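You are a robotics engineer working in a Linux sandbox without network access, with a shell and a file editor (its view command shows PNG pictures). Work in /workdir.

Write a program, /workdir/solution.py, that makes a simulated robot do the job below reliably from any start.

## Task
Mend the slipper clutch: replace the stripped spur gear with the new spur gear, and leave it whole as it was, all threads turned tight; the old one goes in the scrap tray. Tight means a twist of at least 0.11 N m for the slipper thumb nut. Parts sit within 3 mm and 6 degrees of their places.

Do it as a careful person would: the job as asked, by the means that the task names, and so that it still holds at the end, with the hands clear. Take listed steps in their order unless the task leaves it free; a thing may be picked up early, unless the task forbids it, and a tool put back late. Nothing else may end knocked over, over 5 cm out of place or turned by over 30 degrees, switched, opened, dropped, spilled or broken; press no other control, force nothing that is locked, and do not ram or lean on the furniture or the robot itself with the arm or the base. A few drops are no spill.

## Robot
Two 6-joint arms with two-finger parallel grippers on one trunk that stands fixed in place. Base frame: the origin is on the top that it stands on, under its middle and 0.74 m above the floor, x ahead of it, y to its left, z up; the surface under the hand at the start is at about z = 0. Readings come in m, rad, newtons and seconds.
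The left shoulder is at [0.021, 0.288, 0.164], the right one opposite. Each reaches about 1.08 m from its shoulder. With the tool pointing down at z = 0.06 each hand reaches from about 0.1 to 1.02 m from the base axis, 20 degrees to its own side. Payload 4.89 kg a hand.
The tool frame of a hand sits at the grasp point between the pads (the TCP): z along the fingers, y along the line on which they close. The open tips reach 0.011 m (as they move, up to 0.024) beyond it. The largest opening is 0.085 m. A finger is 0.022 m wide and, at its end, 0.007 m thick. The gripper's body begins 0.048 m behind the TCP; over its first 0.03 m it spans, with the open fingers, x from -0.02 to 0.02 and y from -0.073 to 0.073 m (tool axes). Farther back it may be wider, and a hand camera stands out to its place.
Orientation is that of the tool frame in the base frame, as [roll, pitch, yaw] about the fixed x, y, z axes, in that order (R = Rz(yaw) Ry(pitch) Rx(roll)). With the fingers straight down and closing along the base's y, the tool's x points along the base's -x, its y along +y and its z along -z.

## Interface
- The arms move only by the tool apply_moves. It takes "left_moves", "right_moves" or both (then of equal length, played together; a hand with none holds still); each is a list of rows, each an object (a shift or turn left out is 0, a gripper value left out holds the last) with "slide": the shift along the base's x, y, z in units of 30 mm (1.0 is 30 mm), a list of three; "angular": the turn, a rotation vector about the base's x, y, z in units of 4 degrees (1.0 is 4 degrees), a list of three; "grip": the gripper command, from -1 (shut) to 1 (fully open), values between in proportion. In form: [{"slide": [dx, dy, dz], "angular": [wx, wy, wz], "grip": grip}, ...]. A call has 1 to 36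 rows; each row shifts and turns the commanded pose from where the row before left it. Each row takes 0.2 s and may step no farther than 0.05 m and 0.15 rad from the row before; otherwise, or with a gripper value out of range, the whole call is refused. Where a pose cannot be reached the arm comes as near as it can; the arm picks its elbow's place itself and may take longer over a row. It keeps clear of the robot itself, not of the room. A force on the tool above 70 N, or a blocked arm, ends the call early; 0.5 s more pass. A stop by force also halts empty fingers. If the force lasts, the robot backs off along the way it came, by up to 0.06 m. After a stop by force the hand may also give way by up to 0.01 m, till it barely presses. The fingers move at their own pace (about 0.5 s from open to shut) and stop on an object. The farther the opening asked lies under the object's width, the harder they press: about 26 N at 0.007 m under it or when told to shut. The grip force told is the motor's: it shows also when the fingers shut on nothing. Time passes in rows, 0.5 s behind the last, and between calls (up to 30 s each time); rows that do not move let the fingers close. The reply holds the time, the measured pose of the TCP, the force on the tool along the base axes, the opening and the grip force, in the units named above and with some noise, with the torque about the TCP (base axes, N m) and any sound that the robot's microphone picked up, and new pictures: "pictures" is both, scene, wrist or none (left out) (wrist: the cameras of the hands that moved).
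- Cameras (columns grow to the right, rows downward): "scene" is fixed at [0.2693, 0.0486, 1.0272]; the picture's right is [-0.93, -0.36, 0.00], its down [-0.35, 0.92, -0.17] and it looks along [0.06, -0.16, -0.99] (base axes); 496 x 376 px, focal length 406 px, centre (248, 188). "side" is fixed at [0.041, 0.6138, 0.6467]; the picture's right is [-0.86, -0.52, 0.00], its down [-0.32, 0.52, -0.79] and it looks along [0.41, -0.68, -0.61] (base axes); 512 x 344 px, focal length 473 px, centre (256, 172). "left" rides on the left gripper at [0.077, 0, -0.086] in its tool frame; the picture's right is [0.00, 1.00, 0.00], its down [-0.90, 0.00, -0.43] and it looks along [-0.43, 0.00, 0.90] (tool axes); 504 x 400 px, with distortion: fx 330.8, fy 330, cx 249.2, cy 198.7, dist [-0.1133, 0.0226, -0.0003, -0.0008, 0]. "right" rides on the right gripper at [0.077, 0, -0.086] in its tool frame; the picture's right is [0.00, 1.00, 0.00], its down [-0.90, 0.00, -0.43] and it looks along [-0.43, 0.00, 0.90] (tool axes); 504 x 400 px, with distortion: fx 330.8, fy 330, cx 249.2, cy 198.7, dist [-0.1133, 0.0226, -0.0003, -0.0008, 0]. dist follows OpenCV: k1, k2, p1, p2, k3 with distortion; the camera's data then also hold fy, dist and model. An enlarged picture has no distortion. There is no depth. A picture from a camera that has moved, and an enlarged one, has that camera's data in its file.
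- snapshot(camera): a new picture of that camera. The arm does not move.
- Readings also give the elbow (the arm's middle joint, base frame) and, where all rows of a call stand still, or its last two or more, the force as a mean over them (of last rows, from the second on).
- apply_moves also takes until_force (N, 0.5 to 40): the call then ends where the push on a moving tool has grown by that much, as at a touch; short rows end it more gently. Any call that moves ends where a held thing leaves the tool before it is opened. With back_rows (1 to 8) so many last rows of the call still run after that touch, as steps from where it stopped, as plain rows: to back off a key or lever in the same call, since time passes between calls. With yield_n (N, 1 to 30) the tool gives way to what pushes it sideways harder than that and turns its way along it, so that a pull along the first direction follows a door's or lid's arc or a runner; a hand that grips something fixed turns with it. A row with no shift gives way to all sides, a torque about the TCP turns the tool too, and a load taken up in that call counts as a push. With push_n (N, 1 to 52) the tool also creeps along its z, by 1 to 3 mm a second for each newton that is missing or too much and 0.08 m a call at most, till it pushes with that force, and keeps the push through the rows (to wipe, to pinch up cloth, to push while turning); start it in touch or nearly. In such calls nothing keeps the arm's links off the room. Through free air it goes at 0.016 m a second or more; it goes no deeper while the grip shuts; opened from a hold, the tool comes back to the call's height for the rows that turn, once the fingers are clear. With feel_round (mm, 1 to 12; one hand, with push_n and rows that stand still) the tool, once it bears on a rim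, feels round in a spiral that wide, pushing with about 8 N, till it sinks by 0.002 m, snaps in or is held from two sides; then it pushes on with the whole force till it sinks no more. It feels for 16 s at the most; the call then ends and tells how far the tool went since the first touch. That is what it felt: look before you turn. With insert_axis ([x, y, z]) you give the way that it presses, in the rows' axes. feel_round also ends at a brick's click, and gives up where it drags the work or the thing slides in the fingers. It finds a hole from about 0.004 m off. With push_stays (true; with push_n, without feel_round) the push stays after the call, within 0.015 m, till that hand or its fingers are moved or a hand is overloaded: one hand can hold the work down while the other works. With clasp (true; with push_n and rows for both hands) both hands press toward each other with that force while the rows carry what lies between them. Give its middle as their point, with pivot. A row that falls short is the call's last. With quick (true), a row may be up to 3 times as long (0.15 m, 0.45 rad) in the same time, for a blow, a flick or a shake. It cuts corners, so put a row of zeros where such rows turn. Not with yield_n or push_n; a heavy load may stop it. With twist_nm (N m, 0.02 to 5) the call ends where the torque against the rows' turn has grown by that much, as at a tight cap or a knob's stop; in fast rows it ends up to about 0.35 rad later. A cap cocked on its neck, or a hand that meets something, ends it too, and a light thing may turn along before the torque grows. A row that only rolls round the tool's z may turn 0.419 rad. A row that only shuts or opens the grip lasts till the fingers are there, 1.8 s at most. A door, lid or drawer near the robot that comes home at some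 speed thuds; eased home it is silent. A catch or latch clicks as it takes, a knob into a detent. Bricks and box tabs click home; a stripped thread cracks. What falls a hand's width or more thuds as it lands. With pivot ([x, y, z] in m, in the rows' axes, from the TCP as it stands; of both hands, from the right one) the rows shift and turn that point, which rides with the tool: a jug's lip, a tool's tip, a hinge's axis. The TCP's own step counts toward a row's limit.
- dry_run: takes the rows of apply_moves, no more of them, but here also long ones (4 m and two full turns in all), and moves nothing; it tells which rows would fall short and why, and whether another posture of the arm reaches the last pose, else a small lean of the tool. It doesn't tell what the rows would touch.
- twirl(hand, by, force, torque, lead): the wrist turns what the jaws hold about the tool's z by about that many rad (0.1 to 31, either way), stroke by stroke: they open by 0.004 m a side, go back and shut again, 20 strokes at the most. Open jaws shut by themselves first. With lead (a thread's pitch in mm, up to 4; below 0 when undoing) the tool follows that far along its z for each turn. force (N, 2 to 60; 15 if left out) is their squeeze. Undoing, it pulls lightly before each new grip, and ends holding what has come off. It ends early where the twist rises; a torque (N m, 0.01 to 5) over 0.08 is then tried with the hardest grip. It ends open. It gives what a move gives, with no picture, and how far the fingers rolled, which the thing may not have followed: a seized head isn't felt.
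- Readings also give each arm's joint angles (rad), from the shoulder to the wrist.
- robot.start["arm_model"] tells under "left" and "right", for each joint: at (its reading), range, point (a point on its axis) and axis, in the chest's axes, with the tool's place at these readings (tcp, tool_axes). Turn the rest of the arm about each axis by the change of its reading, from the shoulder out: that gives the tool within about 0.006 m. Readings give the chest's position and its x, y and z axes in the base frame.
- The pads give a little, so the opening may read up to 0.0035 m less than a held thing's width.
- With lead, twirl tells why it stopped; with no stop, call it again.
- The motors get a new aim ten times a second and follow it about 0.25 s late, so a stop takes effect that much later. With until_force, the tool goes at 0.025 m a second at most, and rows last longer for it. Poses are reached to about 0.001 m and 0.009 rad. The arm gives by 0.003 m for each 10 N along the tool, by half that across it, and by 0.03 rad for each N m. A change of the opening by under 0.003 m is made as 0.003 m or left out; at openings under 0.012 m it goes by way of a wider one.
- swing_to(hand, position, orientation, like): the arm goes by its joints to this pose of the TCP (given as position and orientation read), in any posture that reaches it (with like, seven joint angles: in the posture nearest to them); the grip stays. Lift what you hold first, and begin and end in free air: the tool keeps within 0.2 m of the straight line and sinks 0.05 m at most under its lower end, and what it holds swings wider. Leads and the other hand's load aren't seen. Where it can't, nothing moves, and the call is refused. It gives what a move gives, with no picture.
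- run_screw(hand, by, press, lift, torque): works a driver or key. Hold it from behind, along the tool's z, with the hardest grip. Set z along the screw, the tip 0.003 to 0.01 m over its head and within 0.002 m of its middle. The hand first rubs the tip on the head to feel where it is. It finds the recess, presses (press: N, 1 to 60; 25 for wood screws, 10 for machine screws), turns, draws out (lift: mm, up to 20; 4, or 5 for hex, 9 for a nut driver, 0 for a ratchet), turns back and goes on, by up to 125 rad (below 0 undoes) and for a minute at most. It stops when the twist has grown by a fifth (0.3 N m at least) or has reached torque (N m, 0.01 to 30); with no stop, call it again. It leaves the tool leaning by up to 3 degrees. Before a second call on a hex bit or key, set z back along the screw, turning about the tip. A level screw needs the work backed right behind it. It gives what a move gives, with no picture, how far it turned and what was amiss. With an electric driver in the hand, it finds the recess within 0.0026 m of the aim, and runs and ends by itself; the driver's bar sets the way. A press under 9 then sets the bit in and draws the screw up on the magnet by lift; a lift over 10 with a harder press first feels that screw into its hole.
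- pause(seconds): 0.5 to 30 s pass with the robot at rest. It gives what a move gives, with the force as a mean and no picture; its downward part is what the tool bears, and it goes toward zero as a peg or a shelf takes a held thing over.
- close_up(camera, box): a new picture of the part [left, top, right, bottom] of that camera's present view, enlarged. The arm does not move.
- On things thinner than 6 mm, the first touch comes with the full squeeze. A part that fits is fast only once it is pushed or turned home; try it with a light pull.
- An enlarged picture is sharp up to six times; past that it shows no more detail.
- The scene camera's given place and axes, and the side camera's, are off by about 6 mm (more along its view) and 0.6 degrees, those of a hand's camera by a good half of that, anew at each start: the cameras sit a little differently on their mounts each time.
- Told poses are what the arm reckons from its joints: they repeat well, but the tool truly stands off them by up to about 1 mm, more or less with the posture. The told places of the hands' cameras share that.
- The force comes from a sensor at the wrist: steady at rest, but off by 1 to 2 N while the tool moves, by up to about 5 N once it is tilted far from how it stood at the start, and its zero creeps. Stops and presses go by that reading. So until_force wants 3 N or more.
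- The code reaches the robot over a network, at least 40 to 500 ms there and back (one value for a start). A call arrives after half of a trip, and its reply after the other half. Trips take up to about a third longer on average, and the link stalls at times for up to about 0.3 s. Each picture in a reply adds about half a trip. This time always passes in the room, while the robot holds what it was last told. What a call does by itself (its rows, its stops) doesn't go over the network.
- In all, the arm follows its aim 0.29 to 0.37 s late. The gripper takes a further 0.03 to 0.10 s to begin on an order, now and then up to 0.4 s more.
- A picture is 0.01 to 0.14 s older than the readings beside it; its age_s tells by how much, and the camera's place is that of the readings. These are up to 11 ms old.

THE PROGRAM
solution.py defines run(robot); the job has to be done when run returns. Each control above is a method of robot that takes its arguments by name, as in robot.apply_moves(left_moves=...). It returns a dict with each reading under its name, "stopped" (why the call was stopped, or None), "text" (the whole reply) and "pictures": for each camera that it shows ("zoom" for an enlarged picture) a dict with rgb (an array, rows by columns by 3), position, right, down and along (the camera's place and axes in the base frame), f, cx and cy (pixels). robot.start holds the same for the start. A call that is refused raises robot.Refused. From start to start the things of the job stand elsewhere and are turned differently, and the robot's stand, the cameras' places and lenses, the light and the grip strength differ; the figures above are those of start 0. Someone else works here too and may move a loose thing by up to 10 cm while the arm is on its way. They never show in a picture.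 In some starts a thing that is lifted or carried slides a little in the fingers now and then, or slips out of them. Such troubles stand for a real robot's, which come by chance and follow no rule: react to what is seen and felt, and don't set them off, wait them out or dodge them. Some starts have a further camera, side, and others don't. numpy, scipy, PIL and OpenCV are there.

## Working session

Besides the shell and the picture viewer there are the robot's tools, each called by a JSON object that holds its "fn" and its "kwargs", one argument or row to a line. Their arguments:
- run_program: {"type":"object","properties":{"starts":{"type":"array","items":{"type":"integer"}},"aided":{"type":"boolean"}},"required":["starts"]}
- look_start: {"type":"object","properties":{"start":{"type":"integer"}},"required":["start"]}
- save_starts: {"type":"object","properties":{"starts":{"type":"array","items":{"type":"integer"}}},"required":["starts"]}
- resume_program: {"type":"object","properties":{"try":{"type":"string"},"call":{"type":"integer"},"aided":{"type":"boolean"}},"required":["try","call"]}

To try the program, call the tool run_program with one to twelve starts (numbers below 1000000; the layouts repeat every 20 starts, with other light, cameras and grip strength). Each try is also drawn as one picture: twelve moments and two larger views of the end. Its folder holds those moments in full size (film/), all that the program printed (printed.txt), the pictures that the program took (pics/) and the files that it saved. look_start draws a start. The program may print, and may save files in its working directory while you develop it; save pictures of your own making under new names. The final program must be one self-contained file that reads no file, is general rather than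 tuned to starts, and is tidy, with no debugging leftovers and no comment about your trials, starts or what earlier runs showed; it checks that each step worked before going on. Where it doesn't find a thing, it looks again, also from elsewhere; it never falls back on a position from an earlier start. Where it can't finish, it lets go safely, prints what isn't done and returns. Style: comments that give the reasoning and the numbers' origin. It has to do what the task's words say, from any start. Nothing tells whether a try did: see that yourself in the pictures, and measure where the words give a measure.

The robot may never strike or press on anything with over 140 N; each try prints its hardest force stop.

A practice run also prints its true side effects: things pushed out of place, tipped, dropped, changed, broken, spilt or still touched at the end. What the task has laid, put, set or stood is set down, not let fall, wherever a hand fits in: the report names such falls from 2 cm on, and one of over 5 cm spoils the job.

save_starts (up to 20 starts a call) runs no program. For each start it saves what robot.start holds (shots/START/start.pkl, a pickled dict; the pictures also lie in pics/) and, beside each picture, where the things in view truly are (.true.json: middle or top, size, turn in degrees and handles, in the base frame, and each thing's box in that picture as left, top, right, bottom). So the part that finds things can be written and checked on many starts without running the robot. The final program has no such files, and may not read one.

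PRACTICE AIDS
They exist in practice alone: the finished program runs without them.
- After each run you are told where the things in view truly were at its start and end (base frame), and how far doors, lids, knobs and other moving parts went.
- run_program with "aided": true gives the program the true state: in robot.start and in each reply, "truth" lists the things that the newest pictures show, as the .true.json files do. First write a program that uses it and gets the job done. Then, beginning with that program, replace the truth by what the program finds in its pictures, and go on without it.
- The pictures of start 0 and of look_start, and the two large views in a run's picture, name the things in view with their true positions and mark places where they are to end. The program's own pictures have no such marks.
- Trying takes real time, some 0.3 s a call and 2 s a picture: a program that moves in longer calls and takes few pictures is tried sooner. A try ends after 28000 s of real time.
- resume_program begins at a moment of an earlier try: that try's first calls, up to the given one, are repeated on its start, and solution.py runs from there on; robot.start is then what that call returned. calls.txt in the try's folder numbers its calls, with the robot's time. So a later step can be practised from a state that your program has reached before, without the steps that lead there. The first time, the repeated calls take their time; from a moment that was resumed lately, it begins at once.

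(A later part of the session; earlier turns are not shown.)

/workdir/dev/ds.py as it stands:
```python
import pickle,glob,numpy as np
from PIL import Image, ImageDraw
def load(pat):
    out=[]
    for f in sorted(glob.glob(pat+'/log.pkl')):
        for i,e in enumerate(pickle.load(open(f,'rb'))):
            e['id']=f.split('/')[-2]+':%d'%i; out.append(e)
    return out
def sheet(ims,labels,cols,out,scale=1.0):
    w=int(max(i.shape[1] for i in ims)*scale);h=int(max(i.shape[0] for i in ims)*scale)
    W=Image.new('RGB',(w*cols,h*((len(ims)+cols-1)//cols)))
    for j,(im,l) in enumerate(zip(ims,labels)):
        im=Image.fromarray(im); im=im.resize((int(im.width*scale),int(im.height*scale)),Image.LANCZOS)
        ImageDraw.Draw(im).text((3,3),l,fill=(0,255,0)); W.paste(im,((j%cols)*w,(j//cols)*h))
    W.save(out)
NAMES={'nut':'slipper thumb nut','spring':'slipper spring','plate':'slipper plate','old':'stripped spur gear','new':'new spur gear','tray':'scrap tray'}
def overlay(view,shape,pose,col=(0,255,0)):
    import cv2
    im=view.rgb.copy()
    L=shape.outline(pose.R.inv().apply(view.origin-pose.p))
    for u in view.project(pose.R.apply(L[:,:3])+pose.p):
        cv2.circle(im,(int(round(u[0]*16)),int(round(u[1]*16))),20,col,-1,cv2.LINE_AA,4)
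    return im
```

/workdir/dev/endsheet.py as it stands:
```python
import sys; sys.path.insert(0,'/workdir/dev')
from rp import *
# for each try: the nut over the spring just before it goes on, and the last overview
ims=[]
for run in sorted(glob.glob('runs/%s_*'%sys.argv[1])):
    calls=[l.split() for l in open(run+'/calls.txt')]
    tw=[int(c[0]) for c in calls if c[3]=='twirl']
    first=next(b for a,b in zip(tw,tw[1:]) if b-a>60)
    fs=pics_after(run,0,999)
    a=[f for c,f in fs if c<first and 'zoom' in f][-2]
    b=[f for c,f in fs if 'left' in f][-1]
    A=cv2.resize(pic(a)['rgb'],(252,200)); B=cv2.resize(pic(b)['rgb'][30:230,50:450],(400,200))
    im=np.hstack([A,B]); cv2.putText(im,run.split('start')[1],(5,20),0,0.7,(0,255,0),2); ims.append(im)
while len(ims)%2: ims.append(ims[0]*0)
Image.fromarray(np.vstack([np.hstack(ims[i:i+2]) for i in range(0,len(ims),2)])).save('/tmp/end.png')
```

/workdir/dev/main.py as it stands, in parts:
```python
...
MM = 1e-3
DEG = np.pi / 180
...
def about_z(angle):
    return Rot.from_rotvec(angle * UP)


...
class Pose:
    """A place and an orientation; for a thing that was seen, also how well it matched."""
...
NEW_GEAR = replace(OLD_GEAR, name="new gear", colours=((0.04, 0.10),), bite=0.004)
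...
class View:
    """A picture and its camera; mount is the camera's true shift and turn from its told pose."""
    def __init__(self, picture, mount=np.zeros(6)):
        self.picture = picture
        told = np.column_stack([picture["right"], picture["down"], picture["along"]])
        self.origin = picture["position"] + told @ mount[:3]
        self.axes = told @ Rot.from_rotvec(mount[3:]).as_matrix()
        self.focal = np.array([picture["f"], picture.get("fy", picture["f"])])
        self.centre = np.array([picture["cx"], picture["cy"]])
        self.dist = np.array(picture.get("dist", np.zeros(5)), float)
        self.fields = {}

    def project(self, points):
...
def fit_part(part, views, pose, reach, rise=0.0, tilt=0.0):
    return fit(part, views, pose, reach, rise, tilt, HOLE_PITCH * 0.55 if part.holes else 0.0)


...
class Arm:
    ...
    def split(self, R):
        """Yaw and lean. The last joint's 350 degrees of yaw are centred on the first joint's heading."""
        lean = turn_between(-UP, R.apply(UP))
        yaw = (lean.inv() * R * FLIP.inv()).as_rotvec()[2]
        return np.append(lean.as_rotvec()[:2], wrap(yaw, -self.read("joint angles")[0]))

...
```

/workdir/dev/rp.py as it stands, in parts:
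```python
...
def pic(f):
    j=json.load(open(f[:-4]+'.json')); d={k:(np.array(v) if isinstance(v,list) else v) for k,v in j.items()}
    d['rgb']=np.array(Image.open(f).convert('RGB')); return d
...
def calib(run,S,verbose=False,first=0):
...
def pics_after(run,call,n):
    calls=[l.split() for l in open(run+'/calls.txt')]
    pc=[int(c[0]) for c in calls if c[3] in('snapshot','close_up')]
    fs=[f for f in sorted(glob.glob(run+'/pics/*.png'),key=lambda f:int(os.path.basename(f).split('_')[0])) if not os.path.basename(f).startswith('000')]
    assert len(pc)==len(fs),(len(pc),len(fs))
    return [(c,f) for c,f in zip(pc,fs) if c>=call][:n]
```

View /tmp/end.png

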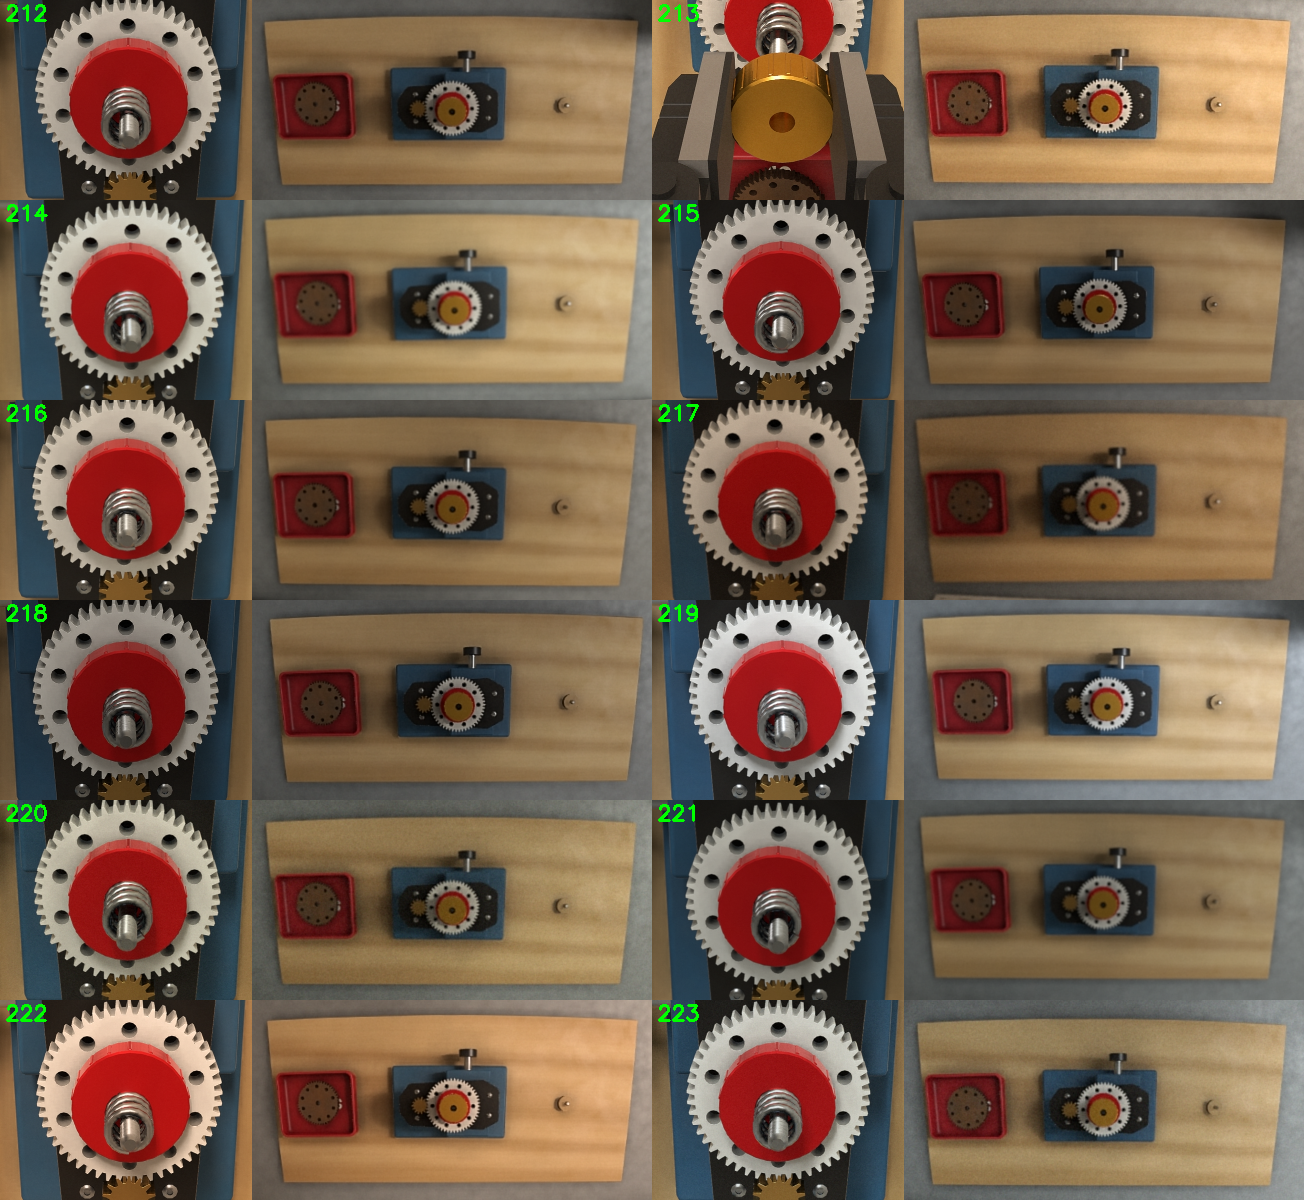

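View /workdir/runs/032_start223/film.png

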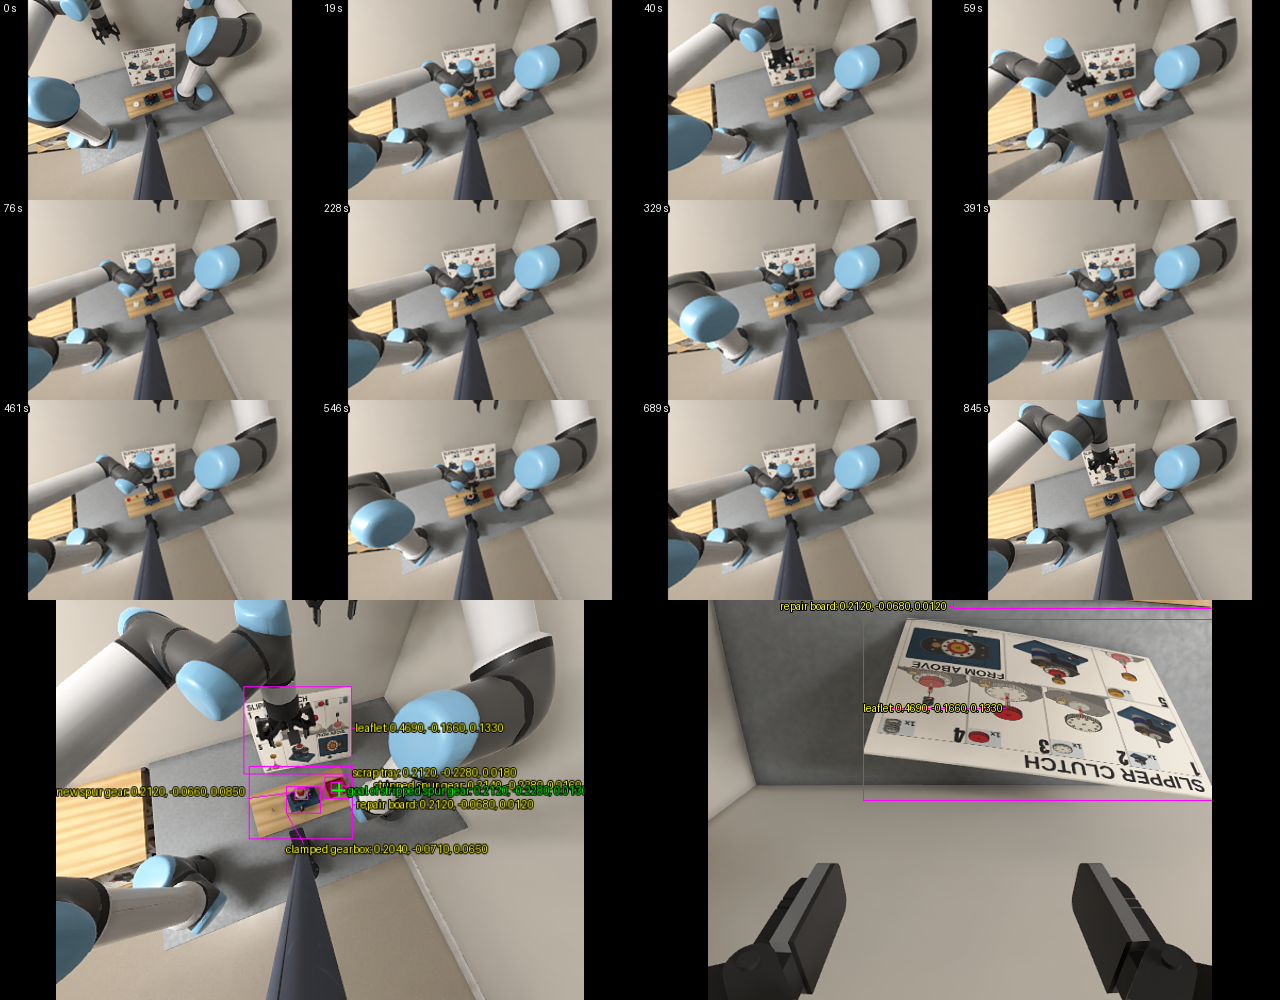

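{"fn": "run_program", "kwargs": {
  "starts": [90224,41225,77226,13227,508228,66229,730230,9231,254232,880233,31234,612235]
}}

```text
start 90224: the program ran to its end; ended at 810 s after 301 calls; force stops 0; side effects: none; picture: runs/033_start90224/film.png
truly, at the start (base frame, m): new spur gear middle [0.162, 0.117, 0.02], turned -90.0 degrees; slipper plate middle [0.162, -0.018, 0.093], turned -90.0 degrees; slipper thumb nut middle [0.162, -0.018, 0.119], turned -90.0 degrees; stripped spur gear middle [0.162, -0.018, 0.085], turned -90.0 degrees; scrap tray top [0.162, -0.178, 0.013], turned -90.0 degrees; leaflet middle [0.435, 0.084, 0.133], turned -103.0 degrees; scrap tray middle [0.162, -0.178, 0.018], turned -90.0 degrees
truly, at the end (base frame, m): new spur gear middle [0.162, -0.019, 0.085], turned -90.0 degrees; slipper plate middle [0.161, -0.018, 0.093], turned -90.0 degrees; slipper thumb nut middle [0.162, -0.018, 0.119], turned -118.0 degrees; stripped spur gear middle [0.161, -0.177, 0.016], turned 0.0 degrees; scrap tray top [0.162, -0.177, 0.013], turned -90.0 degrees; clamped gearbox middle [0.154, -0.022, 0.065], turned -90.0 degrees; repair board middle [0.162, -0.018, 0.012], turned -90.0 degrees; leaflet middle [0.435, 0.084, 0.133], turned -103.0 degrees; scrap tray middle [0.162, -0.177, 0.018], turned -90.0 degrees
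The clutch is mended, with its thumb nut tightened to 0.17 N m.

start 41225: the program ran to its end; ended at 947 s after 331 calls; force stops 0; side effects: none; picture: runs/033_start41225/film.png
truly, at the start (base frame, m): new spur gear middle [0.162, 0.217, 0.02], turned -90.0 degrees; slipper plate middle [0.162, 0.082, 0.093], turned -90.0 degrees; slipper thumb nut middle [0.162, 0.082, 0.119], turned -90.0 degrees; stripped spur gear middle [0.162, 0.082, 0.085], turned -90.0 degrees; scrap tray top [0.162, -0.078, 0.013], turned -90.0 degrees; leaflet middle [0.451, 0.085, 0.133], turned -86.0 degrees; clamped gearbox middle [0.154, 0.078, 0.065], turned -90.0 degrees; scrap tray middle [0.162, -0.078, 0.018], turned -90.0 degrees
truly, at the end (base frame, m): new spur gear middle [0.161, 0.082, 0.085], turned -90.0 degrees; slipper plate middle [0.161, 0.081, 0.093], turned -91.0 degrees; slipper thumb nut middle [0.161, 0.082, 0.119], turned 52.0 degrees; stripped spur gear middle [0.161, -0.078, 0.016], turned -1.0 degrees; scrap tray top [0.162, -0.078, 0.013], turned -90.0 degrees; clamped gearbox middle [0.153, 0.078, 0.065], turned -90.0 degrees; repair board middle [0.162, 0.082, 0.012], turned -90.0 degrees; leaflet middle [0.451, 0.085, 0.133], turned -86.0 degrees; scrap tray middle [0.162, -0.078, 0.018], turned -90.0 degrees
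The clutch is mended, with its thumb nut tightened to 0.20 N m.

start 77226: the program ran to its end; ended at 904 s after 314 calls; force stops 0; side effects: none; picture: runs/033_start77226/film.png
truly, at the start (base frame, m): new spur gear middle [0.162, 0.167, 0.02], turned -90.0 degrees; slipper plate middle [0.162, 0.032, 0.093], turned -90.0 degrees; slipper spring middle [0.162, 0.032, 0.105], turned -90.0 degrees; slipper thumb nut middle [0.162, 0.032, 0.119], turned -90.0 degrees; stripped spur gear middle [0.162, 0.032, 0.085], turned -90.0 degrees; scrap tray top [0.162, -0.128, 0.013], turned -90.0 degrees; leaflet middle [0.425, 0.037, 0.133], turned -84.0 degrees
truly, at the end (base frame, m): new spur gear middle [0.162, 0.033, 0.085], turned -103.0 degrees; slipper plate middle [0.162, 0.033, 0.093], turned -90.0 degrees; slipper spring middle [0.162, 0.034, 0.105], turned -91.0 degrees; slipper thumb nut middle [0.162, 0.033, 0.119], turned -67.0 degrees; stripped spur gear middle [0.162, -0.129, 0.016], turned 6.0 degrees; scrap tray top [0.162, -0.129, 0.013], turned -90.0 degrees; clamped gearbox middle [0.154, 0.029, 0.065], turned -91.0 degrees; leaflet middle [0.425, 0.037, 0.133], turned -84.0 degrees; repair board middle [0.163, 0.032, 0.012], turned -90.0 degrees; scrap tray middle [0.162, -0.129, 0.018], turned -90.0 degrees
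The clutch is mended, with its thumb nut tightened to 0.23 N m.

start 13227: the program ran to its end; ended at 939 s after 405 calls; force stops 0; side effects: none; picture: runs/033_start13227/film.png
truly, at the start (base frame, m): new spur gear middle [0.262, 0.117, 0.02], turned -90.0 degrees; slipper plate middle [0.262, -0.018, 0.093], turned -90.0 degrees; slipper spring middle [0.262, -0.018, 0.105], turned -90.0 degrees; slipper thumb nut middle [0.262, -0.018, 0.119], turned -90.0 degrees; stripped spur gear middle [0.262, -0.018, 0.085], turned -90.0 degrees; scrap tray top [0.262, -0.178, 0.013], turned -90.0 degrees; leaflet middle [0.547, 0.012, 0.133], turned -94.0 degrees; scrap tray middle [0.262, -0.178, 0.018], turned -90.0 degrees
truly, at the end (base frame, m): new spur gear middle [0.261, -0.019, 0.085], turned -96.0 degrees; slipper plate middle [0.262, -0.019, 0.093], turned -96.0 degrees; slipper spring middle [0.262, -0.018, 0.105], turned -44.0 degrees; slipper thumb nut middle [0.262, -0.018, 0.119], turned 59.0 degrees; stripped spur gear middle [0.262, -0.179, 0.016], turned -1.0 degrees; scrap tray top [0.262, -0.179, 0.013], turned -90.0 degrees; clamped gearbox middle [0.254, -0.022, 0.065], turned -90.0 degrees; repair board middle [0.262, -0.018, 0.012], turned -90.0 degrees; leaflet middle [0.547, 0.012, 0.133], turned -94.0 degrees; scrap tray middle [0.262, -0.179, 0.018], turned -90.0 degrees
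fitting the spring: the spring shifted in the fingers
The clutch is mended, with its thumb nut tightened to 0.21 N m.

start 508228: the program ran to its end; ended at 822 s after 307 calls; force stops 0; side effects: none; picture: runs/033_start508228/film.png
truly, at the start (base frame, m): new spur gear middle [0.162, 0.167, 0.02], turned -90.0 degrees; slipper plate middle [0.162, 0.032, 0.093], turned -90.0 degrees; slipper thumb nut middle [0.162, 0.032, 0.119], turned -90.0 degrees; stripped spur gear middle [0.162, 0.032, 0.085], turned -90.0 degrees; scrap tray top [0.162, -0.128, 0.013], turned -90.0 degrees; leaflet middle [0.411, 0.147, 0.133], turned -84.0 degrees; scrap tray middle [0.162, -0.128, 0.018], turned -90.0 degrees; clamped gearbox middle [0.154, 0.028, 0.065], turned -90.0 degrees
truly, at the end (base frame, m): new spur gear middle [0.162, 0.032, 0.085], turned -90.0 degrees; slipper plate middle [0.162, 0.032, 0.093], turned -91.0 degrees; slipper thumb nut middle [0.162, 0.032, 0.119], turned 57.0 degrees; stripped spur gear middle [0.162, -0.127, 0.016], turned 1.0 degrees; scrap tray top [0.162, -0.127, 0.013], turned -90.0 degrees; clamped gearbox middle [0.154, 0.028, 0.065], turned -90.0 degrees; leaflet middle [0.411, 0.147, 0.133], turned -84.0 degrees; repair board middle [0.162, 0.032, 0.012], turned -90.0 degrees; scrap tray middle [0.162, -0.127, 0.018], turned -90.0 degrees
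The clutch is mended, with its thumb nut tightened to 0.19 N m.

start 66229: the program ran to its end; ended at 876 s after 311 calls; force stops 0; side effects: none; picture: runs/033_start66229/film.png
truly, at the start (base frame, m): new spur gear middle [0.262, 0.167, 0.02], turned -90.0 degrees; slipper plate middle [0.262, 0.032, 0.093], turned -90.0 degrees; slipper spring middle [0.262, 0.032, 0.105], turned -90.0 degrees; slipper thumb nut middle [0.262, 0.032, 0.119], turned -90.0 degrees; stripped spur gear middle [0.262, 0.032, 0.085], turned -90.0 degrees; scrap tray top [0.262, -0.128, 0.013], turned -90.0 degrees; leaflet middle [0.493, 0.123, 0.133], turned -93.0 degrees; scrap tray middle [0.262, -0.128, 0.018], turned -90.0 degrees; clamped gearbox middle [0.254, 0.028, 0.065], turned -90.0 degrees
truly, at the end (base frame, m): new spur gear middle [0.262, 0.032, 0.085], turned -90.0 degrees; slipper plate middle [0.262, 0.033, 0.093], turned -90.0 degrees; slipper spring middle [0.263, 0.033, 0.105], turned -45.0 degrees; slipper thumb nut middle [0.262, 0.032, 0.119], turned 65.0 degrees; stripped spur gear middle [0.261, -0.128, 0.016], turned 0.0 degrees; scrap tray top [0.262, -0.128, 0.013], turned -90.0 degrees; clamped gearbox middle [0.254, 0.028, 0.065], turned -90.0 degrees; leaflet middle [0.493, 0.123, 0.133], turned -93.0 degrees; repair board middle [0.262, 0.032, 0.012], turned -90.0 degrees; scrap tray middle [0.262, -0.128, 0.018], turned -90.0 degrees
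The clutch is mended, with its thumb nut tightened to 0.18 N m.

start 730230: the program ran to its end; ended at 989 s after 376 calls; force stops 0; side effects: none; picture: runs/033_start730230/film.png
truly, at the start (base frame, m): new spur gear middle [0.312, 0.117, 0.02], turned -90.0 degrees; slipper plate middle [0.312, -0.018, 0.093], turned -90.0 degrees; slipper spring middle [0.312, -0.018, 0.105], turned -90.0 degrees; slipper thumb nut middle [0.312, -0.018, 0.119], turned -90.0 degrees; stripped spur gear middle [0.312, -0.018, 0.085], turned -90.0 degrees; scrap tray top [0.312, -0.178, 0.013], turned -90.0 degrees; leaflet middle [0.535, 0.083, 0.133], turned -92.0 degrees
truly, at the end (base frame, m): new spur gear middle [0.312, -0.018, 0.085], turned -97.0 degrees; slipper plate middle [0.313, -0.018, 0.093], turned -90.0 degrees; slipper spring middle [0.313, -0.018, 0.105], turned -90.0 degrees; slipper thumb nut middle [0.312, -0.018, 0.119], turned 57.0 degrees; stripped spur gear middle [0.312, -0.176, 0.016], turned 0.0 degrees; scrap tray top [0.312, -0.177, 0.013], turned -90.0 degrees; clamped gearbox middle [0.304, -0.022, 0.065], turned -90.0 degrees; leaflet middle [0.535, 0.083, 0.133], turned -92.0 degrees; repair board middle [0.312, -0.018, 0.012], turned -90.0 degrees; scrap tray middle [0.312, -0.177, 0.018], turned -90.0 degrees
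The clutch is mended, with its thumb nut tightened to 0.20 N m.

start 9231: the program ran to its end; ended at 873 s after 323 calls; force stops 0; side effects: none; picture: runs/033_start9231/film.png
truly, at the start (base frame, m): new spur gear middle [0.312, 0.217, 0.02], turned -90.0 degrees; slipper plate middle [0.312, 0.082, 0.093], turned -90.0 degrees; slipper thumb nut middle [0.312, 0.082, 0.119], turned -90.0 degrees; stripped spur gear middle [0.312, 0.082, 0.085], turned -90.0 degrees; scrap tray top [0.312, -0.078, 0.013], turned -90.0 degrees; leaflet middle [0.581, 0.149, 0.133], turned -78.0 degrees; scrap tray middle [0.312, -0.078, 0.018], turned -90.0 degrees; clamped gearbox middle [0.304, 0.078, 0.065], turned -90.0 degrees; repair board middle [0.312, 0.082, 0.012], turned -90.0 degrees
truly, at the end (base frame, m): new spur gear middle [0.311, 0.081, 0.085], turned -90.0 degrees; slipper plate middle [0.312, 0.082, 0.093], turned -90.0 degrees; slipper spring middle [0.311, 0.082, 0.105], turned -90.0 degrees; slipper thumb nut middle [0.312, 0.082, 0.119], turned 52.0 degrees; stripped spur gear middle [0.31, -0.079, 0.016], turned 0.0 degrees; scrap tray top [0.312, -0.079, 0.013], turned -90.0 degrees; clamped gearbox middle [0.304, 0.078, 0.065], turned -90.0 degrees; repair board middle [0.312, 0.082, 0.012], turned -90.0 degrees; leaflet middle [0.581, 0.149, 0.133], turned -78.0 degrees; scrap tray middle [0.312, -0.079, 0.018], turned -90.0 degrees
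The clutch is mended, with its thumb nut tightened to 0.20 N m.

start 254232: the program ran to its end; ended at 928 s after 325 calls; force stops 0; side effects: none; picture: runs/033_start254232/film.png
truly, at the start (base frame, m): new spur gear middle [0.212, 0.217, 0.02], turned -90.0 degrees; slipper plate middle [0.212, 0.082, 0.093], turned -90.0 degrees; slipper thumb nut middle [0.212, 0.082, 0.119], turned -90.0 degrees; stripped spur gear middle [0.212, 0.082, 0.085], turned -90.0 degrees; scrap tray top [0.212, -0.078, 0.013], turned -90.0 degrees; leaflet middle [0.461, 0.152, 0.133], turned -96.0 degrees; clamped gearbox middle [0.204, 0.078, 0.065], turned -90.0 degrees; scrap tray middle [0.212, -0.078, 0.018], turned -90.0 degrees; repair board middle [0.212, 0.082, 0.012], turned -90.0 degrees
truly, at the end (base frame, m): new spur gear middle [0.212, 0.083, 0.085], turned -90.0 degrees; slipper plate middle [0.212, 0.083, 0.093], turned -91.0 degrees; slipper thumb nut middle [0.212, 0.083, 0.119], turned 57.0 degrees; stripped spur gear middle [0.21, -0.078, 0.016], turned 0.0 degrees; scrap tray top [0.212, -0.078, 0.013], turned -90.0 degrees; clamped gearbox middle [0.204, 0.079, 0.065], turned -90.0 degrees; leaflet middle [0.461, 0.152, 0.133], turned -96.0 degrees; repair board middle [0.212, 0.082, 0.012], turned -90.0 degrees; scrap tray middle [0.212, -0.078, 0.018], turned -90.0 degrees
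The clutch is mended, with its thumb nut tightened to 0.20 N m.

start 880233: the program ran to its end; ended at 847 s after 324 calls; force stops 0; side effects: none; picture: runs/033_start880233/film.png
truly, at the start (base frame, m): new spur gear middle [0.262, 0.217, 0.02], turned -90.0 degrees; slipper plate middle [0.262, 0.082, 0.093], turned -90.0 degrees; slipper thumb nut middle [0.262, 0.082, 0.119], turned -90.0 degrees; stripped spur gear middle [0.262, 0.082, 0.085], turned -90.0 degrees; scrap tray top [0.262, -0.078, 0.013], turned -90.0 degrees; leaflet middle [0.537, 0.02, 0.133], turned -99.0 degrees; scrap tray middle [0.262, -0.078, 0.018], turned -90.0 degrees; clamped gearbox middle [0.254, 0.078, 0.065], turned -90.0 degrees; repair board middle [0.262, 0.082, 0.012], turned -90.0 degrees
truly, at the end (base frame, m): new spur gear middle [0.262, 0.082, 0.085], turned -90.0 degrees; slipper plate middle [0.262, 0.082, 0.093], turned -90.0 degrees; slipper thumb nut middle [0.262, 0.082, 0.119], turned 64.0 degrees; stripped spur gear middle [0.259, -0.079, 0.016], turned 0.0 degrees; scrap tray top [0.262, -0.079, 0.013], turned -90.0 degrees; clamped gearbox middle [0.254, 0.078, 0.065], turned -90.0 degrees; repair board middle [0.262, 0.082, 0.012], turned -90.0 degrees; leaflet middle [0.537, 0.02, 0.133], turned -99.0 degrees; scrap tray middle [0.262, -0.079, 0.018], turned -90.0 degrees
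The clutch is mended, with its thumb nut tightened to 0.18 N m.

start 31234: the program ran to its end; ended at 899 s after 321 calls; force stops 0; side effects: none; picture: runs/033_start31234/film.png
truly, at the start (base frame, m): new spur gear middle [0.262, 0.217, 0.02], turned -90.0 degrees; slipper plate middle [0.262, 0.082, 0.093], turned -90.0 degrees; slipper thumb nut middle [0.262, 0.082, 0.119], turned -90.0 degrees; stripped spur gear middle [0.262, 0.082, 0.085], turned -90.0 degrees; scrap tray top [0.262, -0.078, 0.013], turned -90.0 degrees; leaflet middle [0.494, 0.152, 0.133], turned -87.0 degrees; clamped gearbox middle [0.254, 0.078, 0.065], turned -90.0 degrees; scrap tray middle [0.262, -0.078, 0.018], turned -90.0 degrees
truly, at the end (base frame, m): new spur gear middle [0.261, 0.082, 0.085], turned -90.0 degrees; slipper plate middle [0.261, 0.082, 0.093], turned -90.0 degrees; slipper thumb nut middle [0.261, 0.082, 0.119], turned 55.0 degrees; stripped spur gear middle [0.263, -0.078, 0.016], turned 0.0 degrees; scrap tray top [0.262, -0.078, 0.013], turned -90.0 degrees; clamped gearbox middle [0.253, 0.078, 0.065], turned -90.0 degrees; leaflet middle [0.494, 0.152, 0.133], turned -87.0 degrees; repair board middle [0.262, 0.082, 0.012], turned -90.0 degrees; scrap tray middle [0.262, -0.078, 0.018], turned -90.0 degrees
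The clutch is mended, with its thumb nut tightened to 0.21 N m.

start 612235: the program ran to its end; ended at 821 s after 324 calls; force stops 0; side effects: none; picture: runs/033_start612235/film.png
truly, at the start (base frame, m): new spur gear middle [0.212, 0.217, 0.02], turned -90.0 degrees; slipper plate middle [0.212, 0.082, 0.093], turned -90.0 degrees; slipper thumb nut middle [0.212, 0.082, 0.119], turned -90.0 degrees; stripped spur gear middle [0.212, 0.082, 0.085], turned -90.0 degrees; scrap tray top [0.212, -0.078, 0.013], turned -90.0 degrees; leaflet middle [0.464, 0.134, 0.133], turned -88.0 degrees; clamped gearbox middle [0.204, 0.078, 0.065], turned -90.0 degrees; scrap tray middle [0.212, -0.078, 0.018], turned -90.0 degrees; repair board middle [0.212, 0.082, 0.012], turned -90.0 degrees
truly, at the end (base frame, m): new spur gear middle [0.212, 0.083, 0.085], turned -91.0 degrees; slipper plate middle [0.212, 0.082, 0.093], turned -90.0 degrees; slipper thumb nut middle [0.212, 0.083, 0.119], turned 55.0 degrees; stripped spur gear middle [0.21, -0.078, 0.016], turned -1.0 degrees; scrap tray top [0.212, -0.078, 0.013], turned -90.0 degrees; clamped gearbox middle [0.204, 0.079, 0.065], turned -90.0 degrees; leaflet middle [0.464, 0.134, 0.133], turned -88.0 degrees; repair board middle [0.212, 0.082, 0.012], turned -90.0 degrees; scrap tray middle [0.212, -0.078, 0.018], turned -90.0 degrees
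The clutch is mended, with its thumb nut tightened to 0.20 N m.
```

```bash
cd /workdir && cat dev/rp.py; python3 dev/endsheet.py 033; cat runs/033_start77226/calls.txt | sed -n 1,200p | awk '{printf "%s:%s:%s ", $1,$2,$4} END{print ""}'; ls runs/033_start77226/pics | grep png | tr '\n' ' '
```

```text
import sys,json,glob,os; sys.path.insert(0,'/workdir/dev')
from main import *
from ds import sheet
from PIL import Image
np.set_printoptions(precision=2,suppress=True,linewidth=200)
def pic(f):
    j=json.load(open(f[:-4]+'.json')); d={k:(np.array(v) if isinstance(v,list) else v) for k,v in j.items()}
    d['rgb']=np.array(Image.open(f).convert('RGB')); return d
def draw(view,thing,pose,im=None,col=(0,255,0)):
    im=view.picture['rgb'].copy() if im is None else im
    for u in view.project(pose.world(thing.outline(pose.local(view.origin))[:,:3])):
        cv2.circle(im,(int(round(u[0]*16)),int(round(u[1]*16))),20,col,-1,cv2.LINE_AA,4)
    return im
def calib(run,S,verbose=False,first=0):
    top=np.array([S[0],S[1],0.126]); si=[]; ims=[]
    for f in sorted(glob.glob(run+'/pics/*zoom.png'))[first:first+7]:
        v=View(pic(f)); n=fit_part(NUT,[v],Pose(top-0.007*UP),0.014,0.015)
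        si.append((v.picture,v.project(n.p+0.007*UP))); ims.append(draw(v,NUT,n))
        if verbose: print(f[-12:],(n.p+0.007*UP-top)/MM,round(n.score,2))
    m,t,miss=solve_mount(si,top)
    if verbose:
        print('mount',m[:3]/MM,m[3:]/DEG,'top',(t-top)/MM,'miss',miss/MM)
        for p,px in si:
            v=View(p,m); print('  ',(v.project(t)-px)/v.scale(t)/MM)
    return m,ims
def fake_job(mount=np.zeros(6)):
    j=Job.__new__(Job); j.where={}; j.shaft=None; j.peg=[]; j.spent=[]; j.leaflet=LEAFLET_FOOT; j.balked=[]; j.held=None
    return j
def pics_after(run,call,n):
    calls=[l.split() for l in open(run+'/calls.txt')]
    pc=[int(c[0]) for c in calls if c[3] in('snapshot','close_up')]
    fs=[f for f in sorted(glob.glob(run+'/pics/*.png'),key=lambda f:int(os.path.basename(f).split('_')[0])) if not os.path.basename(f).startswith('000')]
    assert len(pc)==len(fs),(len(pc),len(fs))
    return [(c,f) for c,f in zip(pc,fs) if c>=call][:n]
1:1.8:apply_moves 2:3.8:apply_moves 3:5.2:apply_moves 4:5.6:snapshot 5:9.6:apply_moves 6:11.2:apply_moves 7:11.5:snapshot 8:13.9:apply_moves 9:15.7:apply_moves 10:16.1:close_up 11:17.9:apply_moves 12:18.3:close_up 13:21.8:apply_moves 14:22.1:close_up 15:26.4:apply_moves 16:26.7:close_up 17:30.2:apply_moves 18:30.6:close_up 19:32.6:apply_moves 20:33.0:close_up 21:34.9:apply_moves 22:35.2:close_up 23:37.7:apply_moves 24:38.9:apply_moves 25:42.6:apply_moves 26:43.0:snapshot 27:45.3:apply_moves 28:45.7:snapshot 29:47.9:apply_moves 30:48.3:snapshot 31:50.5:apply_moves 32:50.9:snapshot 33:53.1:apply_moves 34:53.5:snapshot 35:54.9:apply_moves 36:56.9:apply_moves 37:57.2:snapshot 38:58.6:close_up 39:60.4:apply_moves 40:61.6:apply_moves 41:62.0:snapshot 42:63.5:close_up 43:65.3:apply_moves 44:65.6:dry_run 45:67.7:apply_moves 46:69.7:apply_moves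 47:70.1:close_up 48:70.6:dry_run 49:74.7:apply_moves 50:75.1:close_up 51:75.7:dry_run 52:78.3:apply_moves 53:78.7:close_up 54:80.7:dry_run 55:84.2:apply_moves 56:85.8:apply_moves 57:87.1:apply_moves 58:88.3:apply_moves 59:88.7:close_up 60:92.5:apply_moves 61:92.9:close_up 62:94.5:apply_moves 63:95.7:apply_moves 64:97.0:apply_moves 65:98.3:apply_moves 66:166.9:twirl 67:168.2:apply_moves 68:168.6:close_up 69:170.2:apply_moves 70:245.4:twirl 71:246.6:apply_moves 72:247.0:close_up 73:248.6:apply_moves 74:280.3:twirl 75:281.6:apply_moves 76:284.6:apply_moves 77:284.9:dry_run 78:290.8:apply_moves 79:291.2:close_up 80:292.6:apply_moves 81:298.8:apply_moves 82:302.7:apply_moves 83:304.1:apply_moves 84:305.5:apply_moves 85:305.9:close_up 86:306.7:dry_run 87:308.6:apply_moves 88:310.7:apply_moves 89:312.1:apply_moves 90:313.4:apply_moves 91:315.1:apply_moves 92:315.6:close_up 93:319.4:apply_moves 94:319.8:close_up 95:321.4:apply_moves 96:322.6:apply_moves 97:323.9:apply_moves 98:325.1:apply_moves 99:326.6:apply_moves 100:331.2:apply_moves 101:331.6:dry_run 102:335.1:apply_moves 103:335.5:close_up 104:337.0:apply_moves 105:343.2:apply_moves 106:347.2:apply_moves 107:348.7:apply_moves 108:350.1:apply_moves 109:350.5:close_up 110:351.3:dry_run 111:353.1:apply_moves 112:356.6:apply_moves 113:358.0:apply_moves 114:359.3:apply_moves 115:361.3:apply_moves 116:361.7:close_up 117:365.5:apply_moves 118:365.9:close_up 119:367.5:apply_moves 120:369.6:apply_moves 121:374.8:apply_moves 122:375.2:dry_run 123:377.4:apply_moves 124:377.7:close_up 125:379.1:apply_moves 126:385.4:apply_moves 127:389.1:apply_moves 128:390.6:apply_moves 129:392.0:apply_moves 130:392.4:close_up 131:393.1:dry_run 132:395.0:apply_moves 133:396.8:apply_moves 134:398.3:apply_moves 135:399.5:apply_moves 136:402.1:apply_moves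 137:402.5:close_up 138:406.4:apply_moves 139:406.7:close_up 140:408.3:apply_moves 141:409.5:apply_moves 142:410.8:apply_moves 143:412.1:apply_moves 144:414.2:apply_moves 145:420.2:apply_moves 146:420.5:dry_run 147:424.0:apply_moves 148:425.5:apply_moves 149:425.9:close_up 150:427.5:apply_moves 151:432.2:apply_moves 152:432.6:close_up 153:434.1:apply_moves 154:436.2:apply_moves 155:440.2:apply_moves 156:441.7:apply_moves 157:443.1:apply_moves 158:445.0:apply_moves 159:446.3:apply_moves 160:446.7:close_up 161:447.9:dry_run 162:451.4:apply_moves 163:452.9:apply_moves 164:454.1:apply_moves 165:459.3:apply_moves 166:459.6:close_up 167:463.5:apply_moves 168:463.8:close_up 169:466.3:apply_moves 170:474.6:apply_moves 171:477.8:apply_moves 172:478.2:dry_run 173:480.2:apply_moves 174:480.6:close_up 175:482.6:apply_moves 176:483.0:close_up 177:484.9:apply_moves 178:486.1:apply_moves 179:487.4:apply_moves 180:488.6:apply_moves 181:489.9:apply_moves 182:495.0:apply_moves 183:508.1:apply_moves 184:509.7:apply_moves 185:511.1:apply_moves 186:512.7:apply_moves 187:513.1:close_up 188:513.8:dry_run 189:515.8:apply_moves 190:517.3:apply_moves 191:518.5:apply_moves 192:523.8:apply_moves 193:524.2:close_up 194:528.0:apply_moves 195:528.4:close_up 196:530.0:apply_moves 197:531.2:apply_moves 198:532.4:apply_moves 199:533.7:apply_moves 200:535.8:apply_moves 
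000_left.png 000_right.png 000_scene.png 000_side.png 005_scene.png 009_left.png 012_zoom.png 015_zoom.png 017_zoom.png 020_zoom.png 022_zoom.png 025_zoom.png 027_zoom.png 032_left.png 035_left.png 037_left.png 040_left.png 042_left.png 046_left.png 047_zoom.png 051_left.png 052_zoom.png 058_zoom.png 062_zoom.png 066_zoom.png 074_zoom.png 077_zoom.png 086_zoom.png 091_zoom.png 099_zoom.png 106_zoom.png 114_zoom.png 116_zoom.png 126_zoom.png 132_zoom.png 140_zoom.png 142_zoom.png 149_zoom.png 155_zoom.png 163_zoom.png 165_zoom.png 176_zoom.png 179_zoom.png 188_zoom.png 194_zoom.png 196_zoom.png 203_zoom.png 205_zoom.png 217_zoom.png 223_zoom.png 225_zoom.png 236_zoom.png 238_zoom.png 246_zoom.png 252_zoom.png 254_zoom.png 264_zoom.png 266_zoom.png 274_zoom.png 281_zoom.png 283_zoom.png 290_zoom.png 292_zoom.png 303_zoom.png 308_zoom.png 313_zoom.png 325_zoom.png 327_zoom.png 340_zoom.png 350_left.png 351_zoom.png 352_zoom.png 
```

View /tmp/end.png

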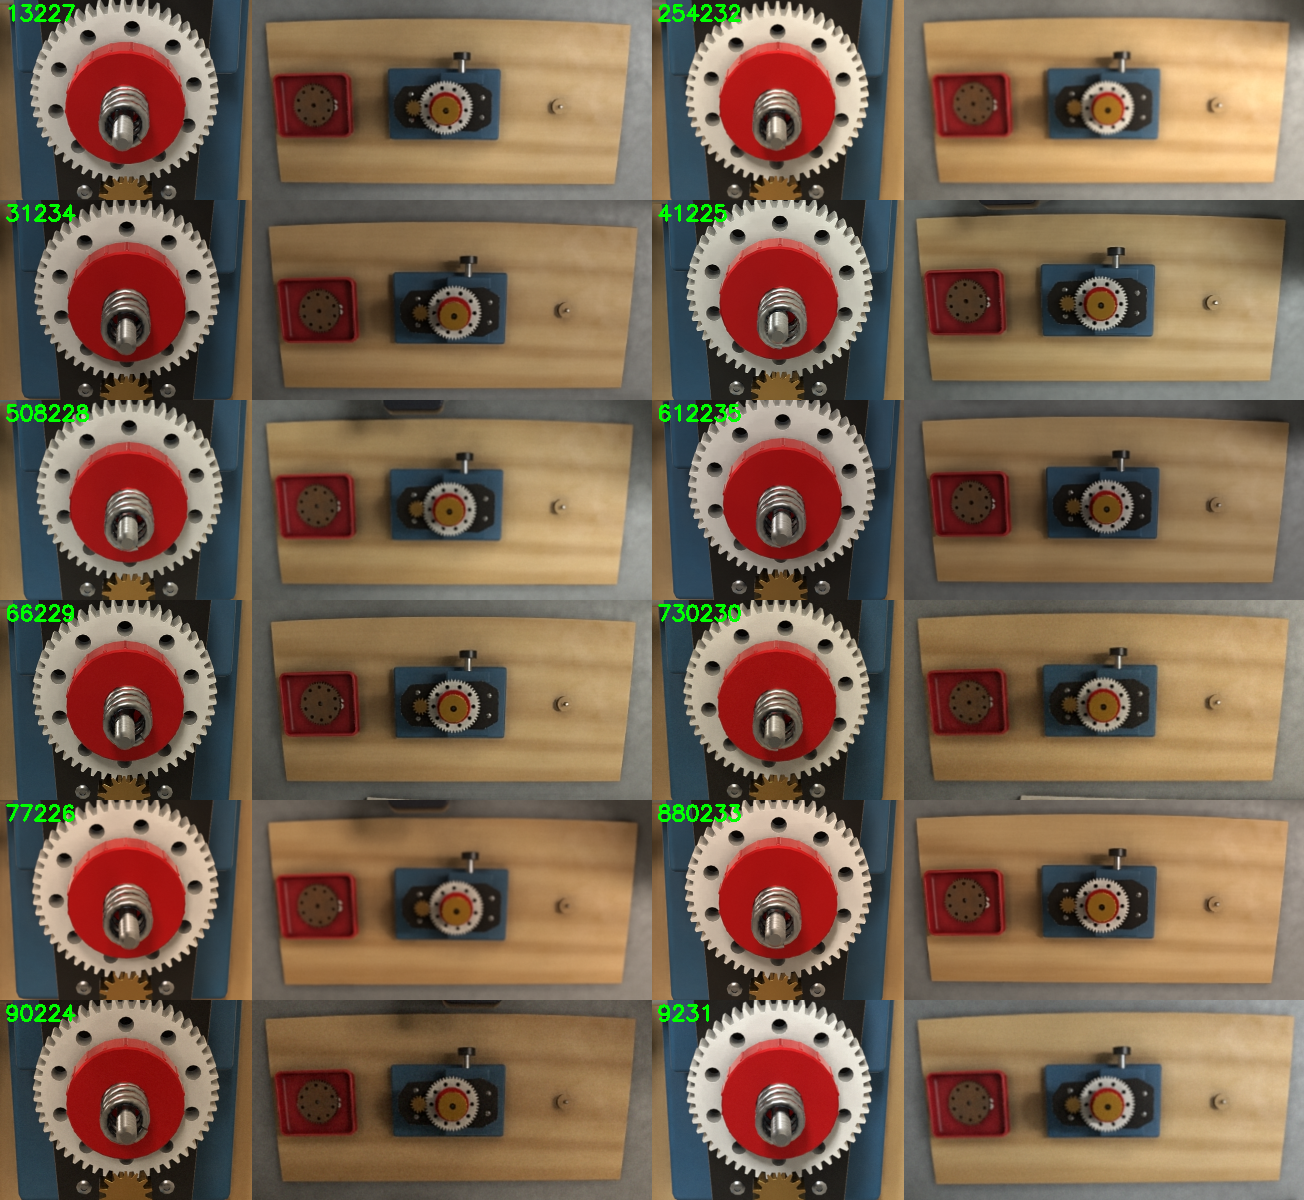

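```bash
cd /workdir && cat > /tmp/seq.py <<'E'
import sys; sys.path.insert(0,'/workdir/dev')
from rp import *
rows=[]
for run,S in (('runs/033_start77226',(0.162,0.032)),('runs/033_start730230',(0.312,-0.018)),('runs/033_start13227',(0.262,-0.018))):
    m,_=calib(run,S)
    print(run)
    keep=[]
    for c,f in pics_after(run,50,999):
        if 'zoom' not in f: continue
        v=View(pic(f),m)
        P=Pose(np.array([S[0],S[1],0.085]),about_z(-90*DEG))
        px=v.project(P.p)
        h,w=v.picture['rgb'].shape[:2]
        if not (0<px[0]<w and -50<px[1]<h+50): continue
        g=fit_part(NEW_GEAR,[v],P,3*MM)
        if g.score>0.3:
            print('  call',c,'spin',round(g.yaw/DEG,1),'score',round(g.score,2)); keep.append((c,f))
E
python3 /tmp/seq.py; sed -n 160,200p runs/033_start77226/calls.txt | tr '\n' ';'
```

```text
runs/033_start77226
  call 68 spin -90.0 score 0.33
  call 116 spin -90.0 score 0.44
  call 118 spin -90.0 score 0.39
  call 137 spin -89.9 score 0.7
  call 139 spin -90.0 score 0.68
  call 187 spin -102.0 score 0.74
  call 205 spin -102.1 score 0.71
  call 214 spin -102.1 score 0.5
  call 231 spin -102.1 score 0.51
  call 241 spin -102.0 score 0.42
  call 256 spin -102.1 score 0.53
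  call 287 spin -102.7 score 0.32
runs/033_start730230
  call 68 spin -90.0 score 0.31
  call 124 spin -90.0 score 0.4
  call 126 spin -89.9 score 0.34
  call 144 spin -90.0 score 0.64
  call 146 spin -90.0 score 0.6
  call 197 spin -97.0 score 0.66
  call 211 spin -97.0 score 0.67
  call 219 spin -97.0 score 0.43
  call 280 spin -97.0 score 0.48
  call 291 spin -97.0 score 0.31
  call 309 spin -96.9 score 0.51
runs/033_start13227
  call 121 spin -89.6 score 0.39
  call 145 spin -89.7 score 0.58
  call 147 spin -89.8 score 0.53
  call 193 spin -96.0 score 0.63
  call 211 spin -95.9 score 0.64
  call 223 spin -96.0 score 0.33
  call 282 spin -95.8 score 0.42
  call 313 spin -96.0 score 0.42
  call 339 spin -96.0 score 0.46
160 446.7 s close_up;161 447.9 s dry_run;162 451.4 s apply_moves;163 452.9 s apply_moves;164 454.1 s apply_moves;165 459.3 s apply_moves;166 459.6 s close_up;167 463.5 s apply_moves;168 463.8 s close_up;169 466.3 s apply_moves;170 474.6 s apply_moves;171 477.8 s apply_moves;172 478.2 s dry_run;173 480.2 s apply_moves;174 480.6 s close_up;175 482.6 s apply_moves;176 483.0 s close_up;177 484.9 s apply_moves;178 486.1 s apply_moves;179 487.4 s apply_moves;180 488.6 s apply_moves;181 489.9 s apply_moves;182 495.0 s apply_moves;183 508.1 s apply_moves;184 509.7 s apply_moves;185 511.1 s apply_moves;186 512.7 s apply_moves;187 513.1 s close_up;188 513.8 s dry_run;189 515.8 s apply_moves;190 517.3 s apply_moves;191 518.5 s apply_moves;192 523.8 s apply_moves;193 524.2 s close_up;194 528.0 s apply_moves;195 528.4 s close_up;196 530.0 s apply_moves;197 531.2 s apply_moves;198 532.4 s apply_moves;199 533.7 s apply_moves;200 535.8 s apply_moves;
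```

```bash
cd /workdir && cat > /tmp/seq2.py <<'E'
import sys; sys.path.insert(0,'/workdir/dev')
from rp import *
rows=[]
for run,S,a in (('runs/033_start77226',(0.162,0.032),187),('runs/033_start730230',(0.312,-0.018),197),('runs/033_start13227',(0.262,-0.018),193),('runs/033_start66229',(0.262,0.032),None)):
    m,_=calib(run,S)
    calls=[l.split() for l in open(run+'/calls.txt')]
    allp=pics_after(run,0,999)
    if a is None:
        for c,f in allp:
            if c>160 and 'zoom' in f:
                v=View(pic(f),m); g=fit_part(NEW_GEAR,[v],Pose(np.array([S[0],S[1],0.085]),about_z(-90*DEG)),3*MM)
                if g.score>0.5: a=c;break
    fs=[(c,f) for c,f in allp if c<=a][-5:]
    print(run,[ (c[0],round(float(c[1])-float(p[1]),1)) for p,c in zip(calls,calls[1:]) if fs[-2][0]<=int(c[0])<=a])
    ims=[]
    for c,f in fs:
        P=pic(f); v=View(P,m)
        print('  ',c,'cam',P['position']*1000,'yaw',round(np.arctan2(P['right'][1],P['right'][0])/DEG,1))
        im=cv2.resize(P['rgb'],(302,240)); cv2.putText(im,str(c),(5,20),0,0.7,(0,255,0),2); ims.append(im)
    rows.append(np.hstack(ims))
Image.fromarray(np.vstack(rows)).save('/tmp/seq.png')
E
python3 /tmp/seq2.py
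```

```text
runs/033_start77226 [('176', 0.4), ('177', 1.9), ('178', 1.2), ('179', 1.3), ('180', 1.2), ('181', 1.3), ('182', 5.1), ('183', 13.1), ('184', 1.6), ('185', 1.4), ('186', 1.6), ('187', 0.4)]
   166 cam [162.8 242.8 157.3] yaw 0.2
   168 cam [162.8 242.7 122.8] yaw 0.2
   174 cam [162.8 107.8 293.3] yaw 0.2
   176 cam [162.8 108.4 233.6] yaw 0.2
   187 cam [162.5 108.9 260.9] yaw 0.1
runs/033_start730230 [('187', 0.5), ('188', 1.9), ('189', 1.3), ('190', 1.2), ('191', 1.2), ('192', 1.2), ('193', 8.2), ('194', 3.3), ('195', 1.4), ('196', 1.7), ('197', 0.4)]
   173 cam [312.  194.1 157.7] yaw 0.3
   175 cam [312.3 193.9 123.3] yaw 0.4
   185 cam [313.2  58.1 293.8] yaw 0.4
   187 cam [313.2  57.9 234.4] yaw 0.3
   197 cam [312.   58.9 260.8] yaw 0.3
runs/033_start13227 [('183', 0.1), ('184', 1.5), ('185', 1.0), ('186', 1.0), ('187', 0.9), ('188', 0.9), ('189', 8.0), ('190', 3.0), ('191', 1.1), ('192', 1.4), ('193', 0.1)]
   171 cam [262.8 193.4 156.7] yaw 0.5
   173 cam [262.9 193.1 121.8] yaw 0.5
   181 cam [262.4  58.5 292.8] yaw 0.4
   183 cam [262.6  58.9 233.4] yaw 0.5
   193 cam [261.2  56.6 261.6] yaw 0.5
runs/033_start66229 [('180', 0.4), ('181', 1.9), ('182', 1.2), ('183', 1.2), ('184', 1.3), ('185', 1.3), ('186', 8.2), ('187', 3.7), ('188', 1.4), ('189', 1.7), ('190', 0.3)]
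   166 cam [261.6 243.3 156.1] yaw -0.1
   168 cam [261.6 242.9 121.5] yaw -0.1
   178 cam [262.3 108.  294.8] yaw -0.5
   180 cam [262.2 110.5 233.5] yaw -0.1
   190 cam [261.6 108.8 260.1] yaw -0.1
```

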